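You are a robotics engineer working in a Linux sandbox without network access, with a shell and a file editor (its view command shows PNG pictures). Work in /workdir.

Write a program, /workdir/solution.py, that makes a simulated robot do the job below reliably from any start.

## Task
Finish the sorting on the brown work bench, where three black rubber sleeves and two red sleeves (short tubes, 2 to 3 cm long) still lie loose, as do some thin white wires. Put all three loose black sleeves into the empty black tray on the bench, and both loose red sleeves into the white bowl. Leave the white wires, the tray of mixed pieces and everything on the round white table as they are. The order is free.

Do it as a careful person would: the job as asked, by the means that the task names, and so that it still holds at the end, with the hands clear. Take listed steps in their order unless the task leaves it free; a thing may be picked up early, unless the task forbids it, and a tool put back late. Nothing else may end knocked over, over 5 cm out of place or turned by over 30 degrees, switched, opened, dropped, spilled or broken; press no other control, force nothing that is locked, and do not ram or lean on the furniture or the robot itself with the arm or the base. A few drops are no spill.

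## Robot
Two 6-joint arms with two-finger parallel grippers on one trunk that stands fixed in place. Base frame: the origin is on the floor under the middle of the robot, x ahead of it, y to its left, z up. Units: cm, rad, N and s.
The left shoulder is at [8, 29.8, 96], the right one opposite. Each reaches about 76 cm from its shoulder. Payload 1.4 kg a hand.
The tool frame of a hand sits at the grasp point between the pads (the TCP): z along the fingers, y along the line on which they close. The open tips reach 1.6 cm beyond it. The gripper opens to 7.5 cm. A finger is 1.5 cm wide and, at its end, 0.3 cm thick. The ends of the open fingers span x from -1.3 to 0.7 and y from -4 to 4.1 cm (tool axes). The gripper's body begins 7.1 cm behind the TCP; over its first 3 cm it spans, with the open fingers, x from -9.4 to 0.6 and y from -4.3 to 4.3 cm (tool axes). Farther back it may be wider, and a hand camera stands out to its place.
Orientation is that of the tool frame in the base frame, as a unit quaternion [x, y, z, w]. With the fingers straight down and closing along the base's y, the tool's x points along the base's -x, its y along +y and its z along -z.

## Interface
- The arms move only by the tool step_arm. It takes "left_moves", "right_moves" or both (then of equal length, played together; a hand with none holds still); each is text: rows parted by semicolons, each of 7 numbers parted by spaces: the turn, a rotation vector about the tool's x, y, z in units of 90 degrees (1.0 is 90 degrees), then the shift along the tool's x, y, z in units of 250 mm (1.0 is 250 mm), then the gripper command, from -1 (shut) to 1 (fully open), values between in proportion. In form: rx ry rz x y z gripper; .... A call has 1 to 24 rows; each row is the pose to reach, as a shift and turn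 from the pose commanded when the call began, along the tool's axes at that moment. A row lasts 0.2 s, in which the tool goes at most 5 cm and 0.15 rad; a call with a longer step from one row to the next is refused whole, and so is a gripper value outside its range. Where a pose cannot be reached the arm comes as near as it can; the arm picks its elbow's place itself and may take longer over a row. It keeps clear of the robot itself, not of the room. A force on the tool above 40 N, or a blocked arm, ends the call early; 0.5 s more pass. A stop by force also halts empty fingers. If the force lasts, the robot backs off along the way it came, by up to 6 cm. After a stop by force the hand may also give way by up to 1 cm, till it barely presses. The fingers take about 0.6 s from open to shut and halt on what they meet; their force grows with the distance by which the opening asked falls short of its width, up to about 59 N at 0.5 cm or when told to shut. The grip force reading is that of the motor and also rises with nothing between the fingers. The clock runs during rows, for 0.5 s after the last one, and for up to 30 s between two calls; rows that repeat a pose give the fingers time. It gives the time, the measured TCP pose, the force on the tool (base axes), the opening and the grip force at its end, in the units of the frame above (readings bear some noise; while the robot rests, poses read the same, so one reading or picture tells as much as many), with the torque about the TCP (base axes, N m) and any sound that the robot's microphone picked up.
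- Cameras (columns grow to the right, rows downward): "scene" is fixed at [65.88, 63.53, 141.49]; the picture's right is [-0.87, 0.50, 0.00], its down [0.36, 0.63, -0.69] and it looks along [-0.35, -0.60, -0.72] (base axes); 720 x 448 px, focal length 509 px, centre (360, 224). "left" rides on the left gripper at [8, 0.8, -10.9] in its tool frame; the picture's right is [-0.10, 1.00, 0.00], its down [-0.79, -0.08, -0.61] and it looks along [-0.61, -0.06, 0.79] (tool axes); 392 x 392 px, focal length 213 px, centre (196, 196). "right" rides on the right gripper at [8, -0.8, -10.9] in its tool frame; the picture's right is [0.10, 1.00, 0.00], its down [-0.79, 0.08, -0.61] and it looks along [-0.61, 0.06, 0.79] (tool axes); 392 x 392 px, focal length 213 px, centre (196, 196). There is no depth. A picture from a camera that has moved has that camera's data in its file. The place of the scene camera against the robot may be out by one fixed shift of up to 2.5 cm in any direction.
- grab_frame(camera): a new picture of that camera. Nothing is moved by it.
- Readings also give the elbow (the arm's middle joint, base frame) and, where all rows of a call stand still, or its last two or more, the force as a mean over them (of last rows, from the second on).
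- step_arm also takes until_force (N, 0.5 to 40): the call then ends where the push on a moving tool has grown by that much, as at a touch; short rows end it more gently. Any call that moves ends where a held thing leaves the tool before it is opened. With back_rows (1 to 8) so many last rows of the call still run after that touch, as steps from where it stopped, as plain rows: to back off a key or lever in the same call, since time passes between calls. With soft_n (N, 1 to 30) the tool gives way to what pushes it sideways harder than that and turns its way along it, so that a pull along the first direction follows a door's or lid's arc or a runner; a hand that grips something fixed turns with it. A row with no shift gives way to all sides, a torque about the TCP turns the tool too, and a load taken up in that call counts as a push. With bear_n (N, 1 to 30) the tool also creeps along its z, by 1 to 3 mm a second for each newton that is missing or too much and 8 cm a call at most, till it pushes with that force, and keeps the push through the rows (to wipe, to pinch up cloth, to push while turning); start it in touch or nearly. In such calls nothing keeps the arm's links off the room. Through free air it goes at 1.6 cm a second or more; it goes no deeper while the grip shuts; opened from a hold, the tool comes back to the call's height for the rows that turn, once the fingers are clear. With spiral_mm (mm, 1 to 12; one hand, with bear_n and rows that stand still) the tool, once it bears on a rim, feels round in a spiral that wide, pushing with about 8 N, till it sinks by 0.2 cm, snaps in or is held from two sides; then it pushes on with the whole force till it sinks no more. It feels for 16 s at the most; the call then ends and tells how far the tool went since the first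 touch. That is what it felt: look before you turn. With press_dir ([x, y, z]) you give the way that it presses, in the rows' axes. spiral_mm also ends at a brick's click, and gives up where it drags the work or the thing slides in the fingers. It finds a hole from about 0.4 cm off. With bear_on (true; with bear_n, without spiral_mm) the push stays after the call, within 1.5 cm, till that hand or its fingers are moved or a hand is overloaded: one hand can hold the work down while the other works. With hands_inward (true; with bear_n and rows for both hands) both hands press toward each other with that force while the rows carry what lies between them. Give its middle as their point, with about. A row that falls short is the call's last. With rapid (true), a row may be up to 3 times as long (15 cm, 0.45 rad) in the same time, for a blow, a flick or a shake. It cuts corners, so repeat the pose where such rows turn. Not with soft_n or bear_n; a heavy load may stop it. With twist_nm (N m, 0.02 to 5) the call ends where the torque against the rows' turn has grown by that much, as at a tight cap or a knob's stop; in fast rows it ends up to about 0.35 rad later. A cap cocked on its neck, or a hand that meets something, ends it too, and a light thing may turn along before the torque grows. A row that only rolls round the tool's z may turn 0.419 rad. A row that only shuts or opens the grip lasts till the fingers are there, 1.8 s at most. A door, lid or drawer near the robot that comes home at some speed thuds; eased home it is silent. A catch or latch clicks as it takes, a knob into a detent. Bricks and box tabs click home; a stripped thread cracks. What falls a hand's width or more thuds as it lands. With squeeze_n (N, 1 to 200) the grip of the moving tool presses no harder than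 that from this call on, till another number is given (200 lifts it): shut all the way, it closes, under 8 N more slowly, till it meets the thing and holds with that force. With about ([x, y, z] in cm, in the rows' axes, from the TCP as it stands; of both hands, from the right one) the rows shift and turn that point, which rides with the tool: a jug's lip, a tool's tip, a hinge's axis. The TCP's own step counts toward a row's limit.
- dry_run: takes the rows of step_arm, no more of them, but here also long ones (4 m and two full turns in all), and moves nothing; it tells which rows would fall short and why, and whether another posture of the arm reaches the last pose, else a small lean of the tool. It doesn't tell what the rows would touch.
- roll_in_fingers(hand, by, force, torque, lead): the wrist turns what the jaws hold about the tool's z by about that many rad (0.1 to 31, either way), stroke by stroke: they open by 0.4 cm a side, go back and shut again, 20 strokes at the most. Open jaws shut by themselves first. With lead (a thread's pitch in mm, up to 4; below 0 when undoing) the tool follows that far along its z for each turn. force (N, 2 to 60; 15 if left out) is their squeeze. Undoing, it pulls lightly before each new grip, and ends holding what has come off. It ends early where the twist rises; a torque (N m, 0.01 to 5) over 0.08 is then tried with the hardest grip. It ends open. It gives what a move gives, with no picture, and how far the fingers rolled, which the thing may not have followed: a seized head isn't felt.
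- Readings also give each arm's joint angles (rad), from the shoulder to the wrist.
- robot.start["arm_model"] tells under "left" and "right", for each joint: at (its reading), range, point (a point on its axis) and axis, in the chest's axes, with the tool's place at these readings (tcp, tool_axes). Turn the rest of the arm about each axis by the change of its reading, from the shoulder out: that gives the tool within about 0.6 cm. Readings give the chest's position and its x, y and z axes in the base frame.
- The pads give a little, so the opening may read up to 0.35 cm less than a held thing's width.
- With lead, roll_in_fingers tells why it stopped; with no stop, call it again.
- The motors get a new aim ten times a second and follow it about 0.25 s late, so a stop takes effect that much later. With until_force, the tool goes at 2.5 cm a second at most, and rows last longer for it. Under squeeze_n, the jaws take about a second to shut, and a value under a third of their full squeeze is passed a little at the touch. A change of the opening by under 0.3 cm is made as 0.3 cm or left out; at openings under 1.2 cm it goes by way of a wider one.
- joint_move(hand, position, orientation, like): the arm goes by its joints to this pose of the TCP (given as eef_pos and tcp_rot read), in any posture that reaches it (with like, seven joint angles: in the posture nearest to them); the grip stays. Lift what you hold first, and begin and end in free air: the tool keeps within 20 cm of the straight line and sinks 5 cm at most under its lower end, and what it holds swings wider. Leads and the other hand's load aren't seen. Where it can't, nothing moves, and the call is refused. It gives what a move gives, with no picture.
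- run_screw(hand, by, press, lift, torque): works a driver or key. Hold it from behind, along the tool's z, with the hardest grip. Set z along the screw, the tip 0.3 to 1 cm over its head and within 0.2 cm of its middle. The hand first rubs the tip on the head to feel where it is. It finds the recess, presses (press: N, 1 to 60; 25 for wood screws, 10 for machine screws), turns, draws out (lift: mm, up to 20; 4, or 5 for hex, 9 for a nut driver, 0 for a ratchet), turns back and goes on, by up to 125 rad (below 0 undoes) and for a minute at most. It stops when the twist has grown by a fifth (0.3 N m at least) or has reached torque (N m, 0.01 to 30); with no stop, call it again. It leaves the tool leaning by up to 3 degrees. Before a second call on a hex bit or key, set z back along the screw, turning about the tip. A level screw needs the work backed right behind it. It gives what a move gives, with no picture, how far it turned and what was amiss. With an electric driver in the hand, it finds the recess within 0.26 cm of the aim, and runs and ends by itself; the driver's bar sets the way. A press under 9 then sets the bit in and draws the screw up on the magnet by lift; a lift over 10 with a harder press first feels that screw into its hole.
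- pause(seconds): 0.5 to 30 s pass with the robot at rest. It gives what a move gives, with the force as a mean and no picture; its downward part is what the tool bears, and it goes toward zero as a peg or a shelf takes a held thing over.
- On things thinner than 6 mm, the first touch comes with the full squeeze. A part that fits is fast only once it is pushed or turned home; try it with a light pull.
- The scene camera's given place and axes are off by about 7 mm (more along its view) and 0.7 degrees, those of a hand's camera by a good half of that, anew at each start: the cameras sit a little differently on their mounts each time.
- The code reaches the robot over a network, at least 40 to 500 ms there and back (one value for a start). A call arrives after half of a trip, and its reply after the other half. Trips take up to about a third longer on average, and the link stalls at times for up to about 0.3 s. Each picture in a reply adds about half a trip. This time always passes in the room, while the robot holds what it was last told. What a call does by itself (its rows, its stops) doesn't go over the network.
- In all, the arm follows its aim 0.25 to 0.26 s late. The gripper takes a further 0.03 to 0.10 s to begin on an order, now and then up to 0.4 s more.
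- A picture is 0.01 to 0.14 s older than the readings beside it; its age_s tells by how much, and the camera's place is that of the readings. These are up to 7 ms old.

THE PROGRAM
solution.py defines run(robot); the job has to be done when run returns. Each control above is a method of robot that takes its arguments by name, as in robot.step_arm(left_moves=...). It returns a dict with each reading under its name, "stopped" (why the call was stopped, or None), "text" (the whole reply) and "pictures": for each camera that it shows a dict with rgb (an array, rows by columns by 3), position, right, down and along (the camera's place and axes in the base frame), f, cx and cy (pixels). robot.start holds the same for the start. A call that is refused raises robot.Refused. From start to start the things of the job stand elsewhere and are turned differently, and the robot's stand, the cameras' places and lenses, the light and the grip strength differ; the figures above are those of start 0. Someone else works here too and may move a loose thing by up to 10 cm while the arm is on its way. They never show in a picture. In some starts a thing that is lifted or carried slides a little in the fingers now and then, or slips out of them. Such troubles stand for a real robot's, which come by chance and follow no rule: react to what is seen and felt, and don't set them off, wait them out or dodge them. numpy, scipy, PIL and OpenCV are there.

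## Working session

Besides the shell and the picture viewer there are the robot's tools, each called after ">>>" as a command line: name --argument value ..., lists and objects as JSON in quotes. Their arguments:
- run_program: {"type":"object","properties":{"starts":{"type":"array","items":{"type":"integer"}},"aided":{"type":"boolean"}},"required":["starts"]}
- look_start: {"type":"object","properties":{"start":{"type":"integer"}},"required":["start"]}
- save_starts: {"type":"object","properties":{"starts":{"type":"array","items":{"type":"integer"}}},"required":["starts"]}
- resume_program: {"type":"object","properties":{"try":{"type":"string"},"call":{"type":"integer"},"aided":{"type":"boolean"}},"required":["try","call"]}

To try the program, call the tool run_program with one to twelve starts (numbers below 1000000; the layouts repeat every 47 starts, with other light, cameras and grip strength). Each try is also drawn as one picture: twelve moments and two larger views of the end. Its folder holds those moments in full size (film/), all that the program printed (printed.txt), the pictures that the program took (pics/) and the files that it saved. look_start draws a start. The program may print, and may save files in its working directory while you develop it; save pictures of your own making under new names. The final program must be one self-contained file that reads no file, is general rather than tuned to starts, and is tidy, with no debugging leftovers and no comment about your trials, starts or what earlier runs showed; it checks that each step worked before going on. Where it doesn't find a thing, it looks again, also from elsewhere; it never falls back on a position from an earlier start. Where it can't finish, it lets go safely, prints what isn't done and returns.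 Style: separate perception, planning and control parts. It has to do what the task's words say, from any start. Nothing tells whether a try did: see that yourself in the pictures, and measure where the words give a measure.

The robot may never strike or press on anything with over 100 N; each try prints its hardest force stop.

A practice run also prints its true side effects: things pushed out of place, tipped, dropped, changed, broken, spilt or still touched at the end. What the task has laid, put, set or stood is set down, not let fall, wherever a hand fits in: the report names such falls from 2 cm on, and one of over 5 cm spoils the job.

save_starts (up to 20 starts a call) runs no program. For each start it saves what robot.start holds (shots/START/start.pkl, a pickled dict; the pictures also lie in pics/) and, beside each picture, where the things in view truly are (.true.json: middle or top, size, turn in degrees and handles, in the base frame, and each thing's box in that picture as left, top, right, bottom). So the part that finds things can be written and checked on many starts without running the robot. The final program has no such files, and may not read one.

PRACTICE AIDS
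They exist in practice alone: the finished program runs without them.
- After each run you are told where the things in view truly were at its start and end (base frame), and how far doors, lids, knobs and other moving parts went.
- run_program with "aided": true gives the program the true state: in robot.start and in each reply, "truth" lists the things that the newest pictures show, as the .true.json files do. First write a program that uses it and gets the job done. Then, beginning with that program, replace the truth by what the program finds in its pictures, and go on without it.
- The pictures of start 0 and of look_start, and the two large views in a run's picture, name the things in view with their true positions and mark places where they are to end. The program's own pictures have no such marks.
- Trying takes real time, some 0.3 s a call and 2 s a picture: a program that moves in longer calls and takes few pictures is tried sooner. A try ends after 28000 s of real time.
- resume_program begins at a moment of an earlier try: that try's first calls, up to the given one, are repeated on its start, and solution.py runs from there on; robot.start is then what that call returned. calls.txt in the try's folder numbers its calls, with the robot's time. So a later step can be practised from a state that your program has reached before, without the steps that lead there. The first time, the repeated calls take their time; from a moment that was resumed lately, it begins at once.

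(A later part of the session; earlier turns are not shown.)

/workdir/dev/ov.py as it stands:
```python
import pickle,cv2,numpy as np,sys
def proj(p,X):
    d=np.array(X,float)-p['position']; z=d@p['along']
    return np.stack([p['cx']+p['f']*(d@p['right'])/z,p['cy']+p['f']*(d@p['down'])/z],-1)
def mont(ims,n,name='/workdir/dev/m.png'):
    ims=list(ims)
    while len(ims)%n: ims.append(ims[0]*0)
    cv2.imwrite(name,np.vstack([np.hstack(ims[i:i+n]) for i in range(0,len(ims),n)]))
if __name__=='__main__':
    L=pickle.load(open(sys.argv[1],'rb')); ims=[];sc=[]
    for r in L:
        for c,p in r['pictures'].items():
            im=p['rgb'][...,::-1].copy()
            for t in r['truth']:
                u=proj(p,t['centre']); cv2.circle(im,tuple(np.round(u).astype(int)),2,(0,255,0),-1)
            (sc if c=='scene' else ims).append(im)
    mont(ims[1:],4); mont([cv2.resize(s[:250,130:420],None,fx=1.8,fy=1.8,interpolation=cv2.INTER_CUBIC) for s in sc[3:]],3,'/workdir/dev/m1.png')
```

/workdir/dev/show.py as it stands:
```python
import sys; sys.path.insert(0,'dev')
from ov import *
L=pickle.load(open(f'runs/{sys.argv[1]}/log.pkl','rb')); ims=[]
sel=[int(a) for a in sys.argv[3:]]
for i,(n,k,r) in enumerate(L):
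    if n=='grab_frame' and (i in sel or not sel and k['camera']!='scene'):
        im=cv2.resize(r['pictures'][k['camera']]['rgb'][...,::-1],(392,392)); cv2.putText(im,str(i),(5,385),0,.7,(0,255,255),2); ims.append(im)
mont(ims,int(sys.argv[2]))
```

>>> run_program --starts '[0,13]' --aided true

```text
start 0: the program ran to its end; ended at 335 s after 198 calls; force stops 0; side effects: none; picture: runs/011_start0/film.png
truly, at the start (base frame, cm): black sleeve middle [36.2, 12.7, 72.6], turned 50.0 degrees; spare tray middle [53.5, 3.3, 74.7], turned -10.0 degrees; black sleeve middle [36.4, -0.9, 72.6], turned -117.0 degrees; black sleeve middle [44.8, -15.2, 72.6], turned 177.0 degrees; red sleeve middle [37.4, 33.0, 72.4], turned 14.0 degrees; cereal bowl middle [58.3, 23.8, 75.4], turned 177.0 degrees; red sleeve middle [49.1, 38.7, 72.4], turned -154.0 degrees; white wire middle [39.0, 16.7, 72.1], turned 0.0 degrees; white wire middle [43.0, -18.8, 72.1], turned -30.0 degrees; white wire middle [53.0, -16.8, 72.1], turned -90.0 degrees
truly, at the end (base frame, cm): black sleeve middle [55.2, 1.7, 73.0], turned 31.0 degrees; spare tray middle [53.7, 4.1, 74.7], turned -10.0 degrees; black sleeve middle [51.6, 1.4, 73.0], turned -121.0 degrees; black sleeve middle [50.5, 6.3, 73.0], turned 166.0 degrees; red sleeve middle [58.5, 23.3, 73.2], turned -10.0 degrees; cereal bowl middle [58.3, 23.8, 75.4], turned 177.0 degrees; red sleeve middle [60.1, 24.2, 73.2], turned -168.0 degrees; white wire middle [39.0, 16.7, 72.1], turned 0.0 degrees; white wire middle [43.0, -18.8, 72.1], turned -30.0 degrees; white wire middle [53.0, -16.8, 72.1], turned -90.0 degrees

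start 13: the program ran to its end; ended at 467 s after 209 calls; force stops 0; side effects: none; picture: runs/011_start13/film.png
truly, at the start (base frame, cm): black sleeve middle [50.4, -2.2, 72.6], turned -148.0 degrees; spare tray middle [80.3, -15.8, 74.7], turned 173.0 degrees; black sleeve middle [59.4, -22.9, 72.6], turned 34.0 degrees; black sleeve middle [41.6, -19.8, 72.6], turned -156.0 degrees; red sleeve middle [48.0, 18.5, 72.4], turned -51.0 degrees; cereal bowl middle [70.9, 4.8, 75.4], turned -61.0 degrees; red sleeve middle [49.5, 23.6, 72.4], turned -178.0 degrees; white wire middle [54.1, 5.5, 72.1], turned 0.0 degrees; white wire middle [58.1, -30.0, 72.1], turned -30.0 degrees
truly, at the end (base frame, cm): black sleeve middle [77.7, -14.9, 73.0], turned -168.0 degrees; spare tray middle [80.3, -15.8, 74.7], turned 173.0 degrees; black sleeve middle [79.8, -21.8, 73.0], turned 23.0 degrees; black sleeve middle [78.2, -17.8, 73.0], turned -167.0 degrees; red sleeve middle [72.5, 6.9, 73.2], turned -21.0 degrees; cereal bowl middle [70.9, 4.8, 75.4], turned -60.0 degrees; red sleeve middle [71.4, 5.0, 73.2], turned 158.0 degrees; white wire middle [58.1, -30.0, 72.1], turned -30.0 degrees
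```

```bash
cd /workdir; head -90 runs/011_start0/out.txt | cut -c1-190
```

```text
  [3 t6] look scene bo[59.6 24.2]* tr[54.6  3.2]* bl[ 45.5 -16. ]* bl[37. -1.]* bl[36.8 13.1]* bl[32.  22.3]* bl[31.4 43.2]* re[50.4 39.9]* re[38.2 34.2]* wi[ 43.7 -19.5]* wi[ 54.1 -17.6]* w
  [7 t13] look left bl[37.  -1.2] bl[36.8 12.5] re[38.1 33. ] re[49.9 38.6] bl[ 45.5 -15.8] wi[39.7 16.5] tr[54.2  2.9]
  [10 t20] look left bl[ 45.2 -15.2] bl[36.7 -1. ] bl[36.5 12.5] re[37.7 33.1] re[49.6 38.8] wi[39.3 16.6] bl[66.5 54.8]*
  [13 t28] look left bl[36.4 -1.3] bl[ 44.9 -15.7] wi[ 43.1 -19.3] bl[36.3 12.5] wi[39.1 16.5] tr[53.3  3.3] wi[ 53.  -17.1]*
  [16 t36] look left wi[ 43.2 -18.8] bl[ 45.1 -15.2] bl[36.5 -0.9] tr[53.4  3.4] wi[ 53.1 -16.6] bl[36.3 12.8] wi[39.  16.7] bo[58.  23.8] wi[79.7 29.9]*
  [21 t49] look right bo[58.  23.7] re[48.8 38.7] bl[36.2 -0.7] wi[80.2 29.7] tr[53.3  3.5] bl[31.6 -6.2]*
  [26 t59] look right bo[58.1 23.5] bl[ 44.9 -15.1] bl[36.5 -0.8] re[49.1 38.7] bl[36.2 12.7] re[37.5 33.2] wi[39.  16.7] wi[ 52.9 -16.7] tr[53.3  3.3] wi[ 43.  -18.7]
  [29 t65] look right bl[ 44.5 -15.3] wi[ 52.6 -17. ]
  [34 t76] look right wi[80.6 29.7] re[49.  38.7] bo[58.1 23.7] bl[36.2 -0.8] bl[ 44.7 -15.2] tr[53.3  3.3] bl[ 31.6 -10.4]* bl[ 30.3 -11.3]* wi[81.8 21.5]*
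    option black [ 44.63 -15.25] left 1.4 0.6
    option black [ 44.63 -15.25] right 0.6 0.4
    option black [36.23 -0.9 ] left 0.6 0.6
    option black [36.23 -0.9 ] right 0.4 0.4
    option black [36.11 12.72] left 0.6 0.6
    option black [36.11 12.72] right 0.7 0.4
    option red [49.06 38.63] left 0.5 0.7
    option red [37.4  33.09] left 0.4 0.7
[34 t76] PICK black [36.23 -0.9 ] right
   grasp right [36.23 -0.9 ] cost 0.4 z [ 0.  0. -1.] y [-0.9   0.44  0.  ] 2.74 ERR [-0.17 -0.  ] yaw 1
  [37 t88] look right bl[36.4 -0.9]
   grasp right [36.37 -0.93] cost 0.1 z [ 0.  0. -1.] y [-0.89  0.46  0.  ] 2.74 ERR [-0.03 -0.03] yaw -1
  [40 t92] look right bl[36.4 -0.8] bl[29.5 15.6]*
   grasp right [36.37 -0.85] cost 0.1 z [ 0.  0. -1.] y [-0.89  0.46  0.  ] 2.74 ERR [-0.03  0.05] yaw -1
      feel [-0.19 -0.15  0.5 ] 0.1 [-1.5, -0.8, 2.0]
      feel [-0.26 -0.24  0.23] -0.25 [-3.1, -3.9, 2.2]
      feel [-0.25 -0.21  0.22] -0.6 [-4.7, -3.6, 3.3]
      feel [-0.25 -0.21  0.19] -0.95 [-5.8, -5.5, 5.8]
   touch True tip height 0.15 off [-0.26 -0.23] r 42
   [47 t103] grip 0.85 11.6
   [49 t106] lifted 0.85 TRUE at [35.8, -1.4, 81.1] in tool [-0.22 -0.05  1.22] [-0.15  0.    1.03]
   release [50.41  0.44 74.28] cost 0.3 gap 0.0 z [ 0.23  0.16 -0.96] x [-0.48 -0.84 -0.25] ERR [-0.26 -0.  ] yaw -1
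  [52 t110] look right tr[53.5  3.1] bl[36.2 12.6] re[37.4 32.7] re[49.  37.8]
   release [50.53  0.33 74.28] cost 0.2 gap 0.0 z [ 0.23  0.16 -0.96] x [-0.48 -0.84 -0.25] ERR [-0.21 -0.04] yaw 1
      feel [0.06 0.23 0.92] 0.08 [0.8, 2.1, 1.4]
      feel [0.06 0.02 0.46] -0.38 [2.8, 3.6, 1.4]
      feel [-0.08 -0.03  0.03] -0.73 [3.6, 2.5, 0.8]
      feel [-0.11 -0.07 -0.23] -1.08 [-6.4, -2.5, 3.5]
      feel [-0.01 -0.01 -0.24] -1.43 [-6.2, -5.0, 3.9]
      feel [-0.   -0.01 -0.27] -1.78 [-6.3, -4.5, 5.3]
   [60 t121] down True True [-0.02 -0.02 -0.27] TRUE at [50.8, 0.7, 73.4] in tool [-0.3   0.03  0.72]
   [61 t124] open TRUE at [51.4, 0.7, 72.9] in tool [-0.4  -0.45  1.43]
  [64 t128] look right bl[36.1 12.8] re[37.3 33.1] tr[53.3  3.2] re[48.4 38. ]
    option black [ 44.69 -15.23] left 1.4 0.6
    option black [ 44.69 -15.23] right 0.3 0.4
    option black [36.17 12.73] left 0.6 0.6
    option black [36.17 12.73] right 0.4 0.4
    option red [49.05 38.63] left 0.5 0.7
    option red [37.41 33.07] left 0.4 0.7
[64 t128] PICK black [ 44.69 -15.23] right
   grasp right [ 44.69 -15.23] cost 0.3 z [-0.14  0.   -0.99] y [0.03 1.   0.  ] 2.74 ERR [-0.11 -0.03] yaw 1
  [68 t138] look right bl[ 44.6 -15.2] wi[ 42.8 -18.8]
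   grasp right [ 44.61 -15.23] cost 0.1 z [-0.14  0.01 -0.99] y [0.05 1.   0.  ] 2.74 ERR [-0.19 -0.03] yaw 0
  [71 t142] look right bl[ 44.6 -15.2] wi[ 42.9 -18.8]
   grasp right [ 44.64 -15.22] cost 0.1 z [-0.14  0.01 -0.99] y [0.05 1.   0.  ] 2.74 ERR [-0.16 -0.02] yaw 0
      feel [-0.03 -0.01  0.6 ] 0.03 [-1.6, -0.6, 1.3]
      feel [-0.01  0.02  0.22] -0.32 [-0.6, 0.6, 1.6]
      feel [-0.07  0.02 -0.07] -0.67 [-1.1, -1.1, 1.9]
      feel [-0.05  0.03 -0.11] -1.02 [-4.6, -1.7, 3.9]
      feel [ 0.04 -0.   -0.15] -1.37 [-0.8, -0.1, 5.1]
   touch True tip height -0.15 off [ 0.04 -0.  ] r 41
   [79 t154] grip 0.85 12.1
   [81 t158] lifted 0.85 TRUE at [44.6, -15.4, 81.1] in tool [-0.3 -0.   1.2] [-0.14  0.    1.12]
   release [49.2   4.82 74.47] cost 0.4 gap 0.0 z [ 0.21  0.17 -0.96] x [-0.96  0.21 -0.18] ERR [-0.19 -0.15] yaw -1
  [84 t162] look right bo[57.7 23.4] tr[53.4  3.5]
   release [49.22  4.82 74.47] cost 0.3 gap 0.0 z [ 0.21  0.17 -0.96] x [-0.96  0.21 -0.18] ERR [-0.14 -0.11] yaw -0
      feel [0.08 0.   0.87] 0.06 [-5.2, -3.5, 3.1]
      feel [0.17 0.04 0.5 ] -0.38 [-1.2, -1.0, 1.6]
      feel [0.07 0.   0.11] -0.73 [1.1, 0.3, 1.2]
      feel [ 0.04 -0.03 -0.17] -1.08 [2.8, 1.9, 1.9]
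      feel [ 0.04  0.   -0.2 ] -1.43 [2.7, 1.5, 2.9]
      feel [ 0.09  0.08 -0.23] -1.78 [2.1, 1.4, 4.3]
   [92 t173] down True True [ 0.08  0.07 -0.23] TRUE at [50.0, 4.9, 73.4] in tool [-0.51 -0.06  0.96]
   [93 t175] open TRUE at [50.2, 5.0, 73.0] in tool [-0.51  0.01  1.49]
  [96 t179] look right tr[53.4  3.7] bo[57.9 23.4]
    option black [36.17 12.77] left 0.6 0.7
    option black [36.17 12.77] right 0.5 0.4
    option red [49.07 38.75] left 0.5 0.7
    option red [37.4  33.16] left 0.4 0.7
[96 t179] PICK black [36.17 12.77] right
   grasp right [36.17 12.77] cost 0.5 z [ 0.16  0.22 -0.96] y [-0.8   0.59  0.  ] 2.74 ERR [-0.03  0.07] yaw 4
  [100 t189] look right bl[36.1 12.9] re[37.2 33.4] bl[26.  25.2]*
   grasp right [36.08 12.88] cost 0.2 z [ 0.18  0.21 -0.96] y [-0.76  0.65  0.  ] 2.74 ERR [-0.12  0.18] yaw -1
  [103 t193] look right re[37.3 33.2] bl[36.1 12.8]
   grasp right [36.12 12.76] cost 0.2 z [ 0.18  0.21 -0.96] y [-0.76  0.65  0.  ] 2.74 ERR [-0.08  0.06] yaw -1
      feel [0.03 0.16 0.79] 0.16 [-1.3, -3.4, 1.9]
      feel [0.19 0.23 0.43] -0.23 [2.5, 3.0, 1.1]
      feel [0.14 0.25 0.25] -0.58 [1.9, 3.0, 3.3]
      feel [0.14 0.24 0.24] -0.93 [2.6, 4.4, 4.4]
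      feel [0.14 0.23 0.21] -1.28 [2.2, 3.8, 4.6]
   touch True tip height 0.20 off [0.15 0.24] r 52
```

```bash
cd /workdir; grep -v -e option -e look -e grasp runs/011_start13/out.txt | cut -c1-150 | sed -n '1,28p;75,140p'; grep -e touch -e grip runs/011_start0/out.txt; python3 dev/show.py 011_start13 5 $(grep -A1 -h '\] open' runs/011_start13/out.txt | grep look | sed 's/.*\[\([0-9]*\) t.*/\1/'); cp dev/m.png dev/m1.png;  python3 dev/show.py 011_start0 5 $(grep -A1 -h '\] open' runs/011_start0/out.txt | grep look | sed 's/.*\[\([0-9]*\) t.*/\1/'); cp dev/m.png dev/m2.png; python3 dev/show.py 011_start0 5 37 40 68 71 103;  python3 -c "
import cv2,numpy as np
cv2.imwrite('dev/m.png',np.vstack([cv2.imread(f'dev/m{i}.png') for i in ('1','2','')]))"
```

```text
[28 t60] PICK red [49.62 23.63] left
      feel [-0.02 -0.02  0.66] 0.02 [-0.6, -0.3, 2.3]
      feel [-0.14  0.01  0.27] -0.33 [-2.4, 0.6, 1.3]
      feel [-0.12 -0.    0.17] -0.68 [-3.1, 0.4, 3.5]
      feel [-0.13 -0.04  0.09] -1.03 [-9.5, 1.1, 4.8]
      feel [-0.12  0.03  0.1 ] -1.38 [-6.0, -0.4, 5.7]
   touch True tip height 0.10 off [-0.12  0.03] r 44
   [44 t115] grip 0.68 15.3
   [46 t118] lifted 0.68 TRUE at [48.7, 23.9, 80.7] in tool [-0.11 -0.09  1.49] [-0.15  0.    1.23]
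   release [69.81  5.23 76.24] cost 5.9 gap 1.4 z [ 0.69 -0.27 -0.67] x [-0.62  0.24 -0.74] ERR [-0.15  0.06] yaw 71
   release [69.81  5.23 76.24] cost 5.7 gap 1.4 z [ 0.69 -0.27 -0.67] x [-0.62  0.24 -0.74] ERR [-0.15  0.06] yaw 71
      feel [0.24 0.06 1.1 ] 0.19 [0.8, 0.3, 3.2]
      feel [-0.03  0.05  0.2 ] -0.36 [3.1, -0.5, 0.7]
   [53 t131] down False True [-0.03  0.05  0.18] TRUE at [70.8, 5.3, 76.1] in tool [-0.39  0.39  0.92]
   [54 t133] open TRUE at [71.4, 4.9, 73.2] in tool [0.62 0.23 3.1 ]
[57 t137] PICK red [48.08 18.61] left
      feel [-0.11  0.03  0.66] 0.03 [-5.1, 0.4, 1.4]
      feel [-0.34  0.09  0.16] -0.32 [-8.9, 1.2, 2.9]
      feel [-0.3   0.09  0.14] -0.67 [-4.9, 0.5, 3.9]
      feel [-0.29  0.09  0.11] -1.02 [-6.1, 1.0, 5.6]
   touch True tip height 0.11 off [-0.31  0.1 ] r 43
   [72 t182] grip 0.65 46.5
   [74 t186] lifted 0.65 TRUE at [47.3, 18.8, 80.8] in tool [-0.38 -0.06  1.55] [-0.15  0.    1.23]
   release [70.37  7.03 76.21] cost 9.3 gap 1.4 z [ 0.76  0.01 -0.65] x [-0.63  0.22 -0.74] ERR [-0.15  0.06] yaw 71
   release [70.37  7.03 76.21] cost 8.9 gap 1.4 z [ 0.76  0.01 -0.65] x [-0.63  0.22 -0.74] ERR [-0.15  0.06] yaw 71
      feel [-0.   -0.03  0.81] 0.0 [0.9, -0.4, 1.0]
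      feel [ 0.02 -0.03  0.4 ] -0.4 [-7.8, 3.8, 2.6]
      feel [ 0.11 -0.02  0.12] -0.75 [0.0, 0.0, 2.2]
      feel [-0.11 -0.06  0.05] -0.51 [-5.5, -3.4, 1.7]
      feel [-0.1  -0.05 -0.  ] -0.86 [-10.7, -6.3, 4.1]
      feel [-0.13 -0.02 -0.04] -1.21 [-8.1, -5.2, 4.1]
   touch True tip height -0.04 off [-0.14 -0.03] r 52
   [190 t427] grip 0.78 15.7
   [192 t431] lifted 0.78 TRUE at [49.3, -2.6, 80.8] in tool [-0.08  0.01  1.48] [-0.16  0.    1.12]
   release [ 76.27 -16.8   77.04] cost 10.7 gap 2.5 z [ 0.81  0.15 -0.56] x [-0.55 -0.1  -0.83] ERR [ 0.06 -0.16] yaw 0
   release [ 76.27 -16.8   77.04] cost 10.5 gap 2.5 z [ 0.81  0.15 -0.56] x [-0.55 -0.1  -0.83] ERR [ 0.06 -0.16] yaw 0
      feel [-0.06  0.14  0.72] 0.08 [-5.1, -0.1, 2.2]
      feel [-0.02  0.14  0.37] -0.28 [-5.3, -1.6, 1.8]
      feel [ 0.01  0.03 -0.06] -0.63 [-9.5, -1.9, 2.1]
   [201 t453] down False True [ 0.01  0.03 -0.08] TRUE at [77.0, -16.2, 77.1] in tool [-0.57  0.42  0.6 ]
   [202 t455] open TRUE at [78.2, -17.8, 73.0] in tool [ 2.32 -1.31  3.59]
   touch True tip height 0.15 off [-0.26 -0.23] r 42
   [47 t103] grip 0.85 11.6
   touch True tip height -0.15 off [ 0.04 -0.  ] r 41
   [79 t154] grip 0.85 12.1
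   touch True tip height 0.20 off [0.15 0.24] r 52
   [111 t205] grip 0.81 12.6
   touch True tip height 0.32 off [-0.    0.02] r 31
   [144 t258] grip 0.67 24.1
   touch True tip height -0.07 off [-0.26 -0.1 ] r 43
   [178 t305] grip 0.67 26.1
```

View /workdir/dev/m.png

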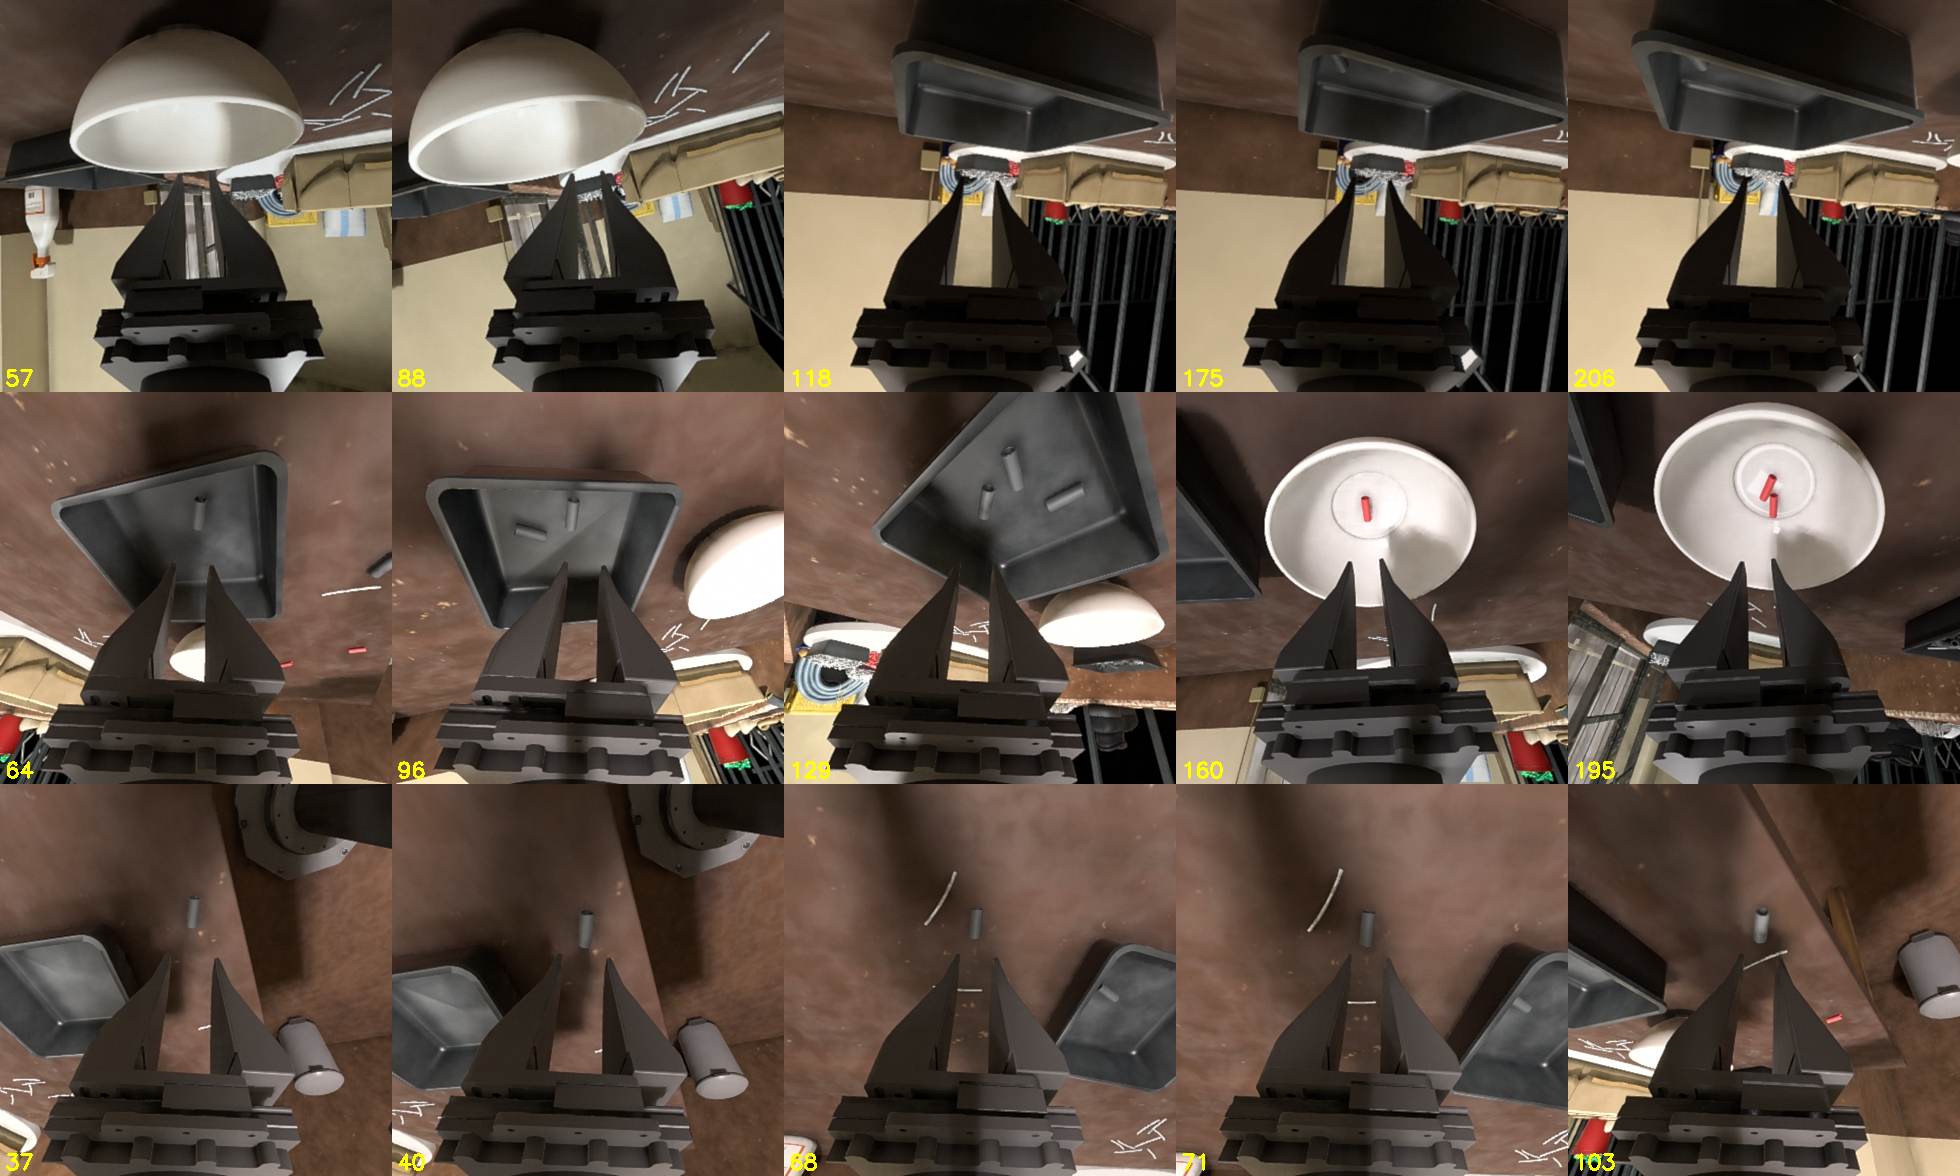

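```bash
cd /workdir; awk '/\[118 t/,/\[150 t/' runs/011_start13/out.txt | grep -v option | cut -c1-170 | head -32; grep -h -e 'down' -e 'open' runs/011_start13/out.txt | cut -c1-150
```

```text
  [118 t290] look right 
[118 t290] PICK black [ 59.49 -22.77] right
   grasp right [ 59.49 -22.77] cost 0.4 z [ 0.16  0.01 -0.99] y [-0.49  0.87 -0.07] 2.74 ERR [0.09 0.13] yaw -4
  [122 t305] look right wi[ 58.6 -30. ] wi[ 68.5 -28. ] bl[ 59.8 -22.9]
   grasp right [ 59.84 -22.88] cost 0.2 z [ 0.15  0.02 -0.99] y [-0.57  0.82 -0.07] 2.74 ERR [0.44 0.02] yaw 1
  [125 t309] look right wi[ 68.2 -28. ] bl[ 59.6 -23. ] wi[ 58.4 -30. ]
   grasp right [ 59.56 -22.97] cost 0.2 z [ 0.15  0.02 -0.99] y [-0.57  0.82 -0.07] 2.74 ERR [ 0.16 -0.07] yaw 1
      feel [0.3  0.08 1.12] 1.66 [7.5, 1.1, -0.8]
      feel [ 0.43 -0.01  0.91] 1.1 [12.8, 2.2, -1.6]
      feel [-0.11 -0.01 -0.11] 0.65 [5.6, 1.6, -0.5]
      feel [-0.11 -0.02 -0.15] 0.3 [4.0, 0.7, -0.3]
      feel [-0.09  0.   -0.13] -0.05 [9.3, 1.4, 0.1]
   touch True tip height -0.14 off [-0.09  0.  ] r 54
   [135 t324] grip 0.0 44.8
   [138 t329] lifted 2.7 TRUE at [59.8, -23.0, 72.6] in tool [ 0.11 -0.17 10.57] [-0.15  0.    1.23]
FAILED
  [141 t335] look right wi[80.8 25.2] bl[50.5 -2. ] wi[54.2  5.7] bo[70.9  5.1]
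  [142 t335] look scene bo[71.   4.8] bl[50.4 -2.2] wi[ 58.1 -30. ] wi[81.  25.2] wi[82.2 16.9] tr[ 80.4 -15.8] bl[ 59.9 -22.9]
[142 t335] PICK black [ 59.55 -22.91] right
   grasp right [ 59.55 -22.91] cost 0.6 z [ 0.15  0.01 -0.99] y [-0.53  0.85 -0.07] 2.74 ERR [-0.25  0.09] yaw -0
  [146 t352] look right bl[50.9 -2.4] tr[ 80.3 -16.2] wi[ 68.4 -28.3] wi[ 58.5 -30.2] bl[ 60.2 -23.2]
   grasp right [ 60.17 -23.23] cost 0.3 z [ 0.23  0.15 -0.96] y [-0.54  0.84  0.  ] 2.74 ERR [ 0.37 -0.23] yaw 0
  [150 t357] look right wi[ 58.  -30.3] wi[ 67.8 -28.4] bl[ 59.6 -23.4]
   [53 t131] down False True [-0.03  0.05  0.18] TRUE at [70.8, 5.3, 76.1] in tool [-0.39  0.39  0.92]
   [54 t133] open TRUE at [71.4, 4.9, 73.2] in tool [0.62 0.23 3.1 ]
   [84 t205] down False True [ 0.11 -0.02  0.1 ] TRUE at [71.5, 7.3, 76.2] in tool [-0.5   0.41  0.85]
   [85 t207] open TRUE at [72.5, 6.9, 73.2] in tool [ 0.32 -0.25  3.17]
   [114 t284] down False True [-0.19  0.06 -0.18] TRUE at [76.8, -18.2, 76.9] in tool [-0.08  0.34  0.19]
   [115 t286] open TRUE at [78.2, -17.8, 73.0] in tool [2.44 0.49 3.54]
   [171 t395] down False True [ 0.03 -0.01  0.12] TRUE at [77.7, -18.7, 77.2] in tool [-0.53  0.03  0.56]
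   [172 t397] open TRUE at [78.2, -17.8, 73.0] in tool [2.62 0.83 3.43]
   [201 t453] down False True [ 0.01  0.03 -0.08] TRUE at [77.0, -16.2, 77.1] in tool [-0.57  0.42  0.6 ]
   [202 t455] open TRUE at [78.2, -17.8, 73.0] in tool [ 2.32 -1.31  3.59]
```

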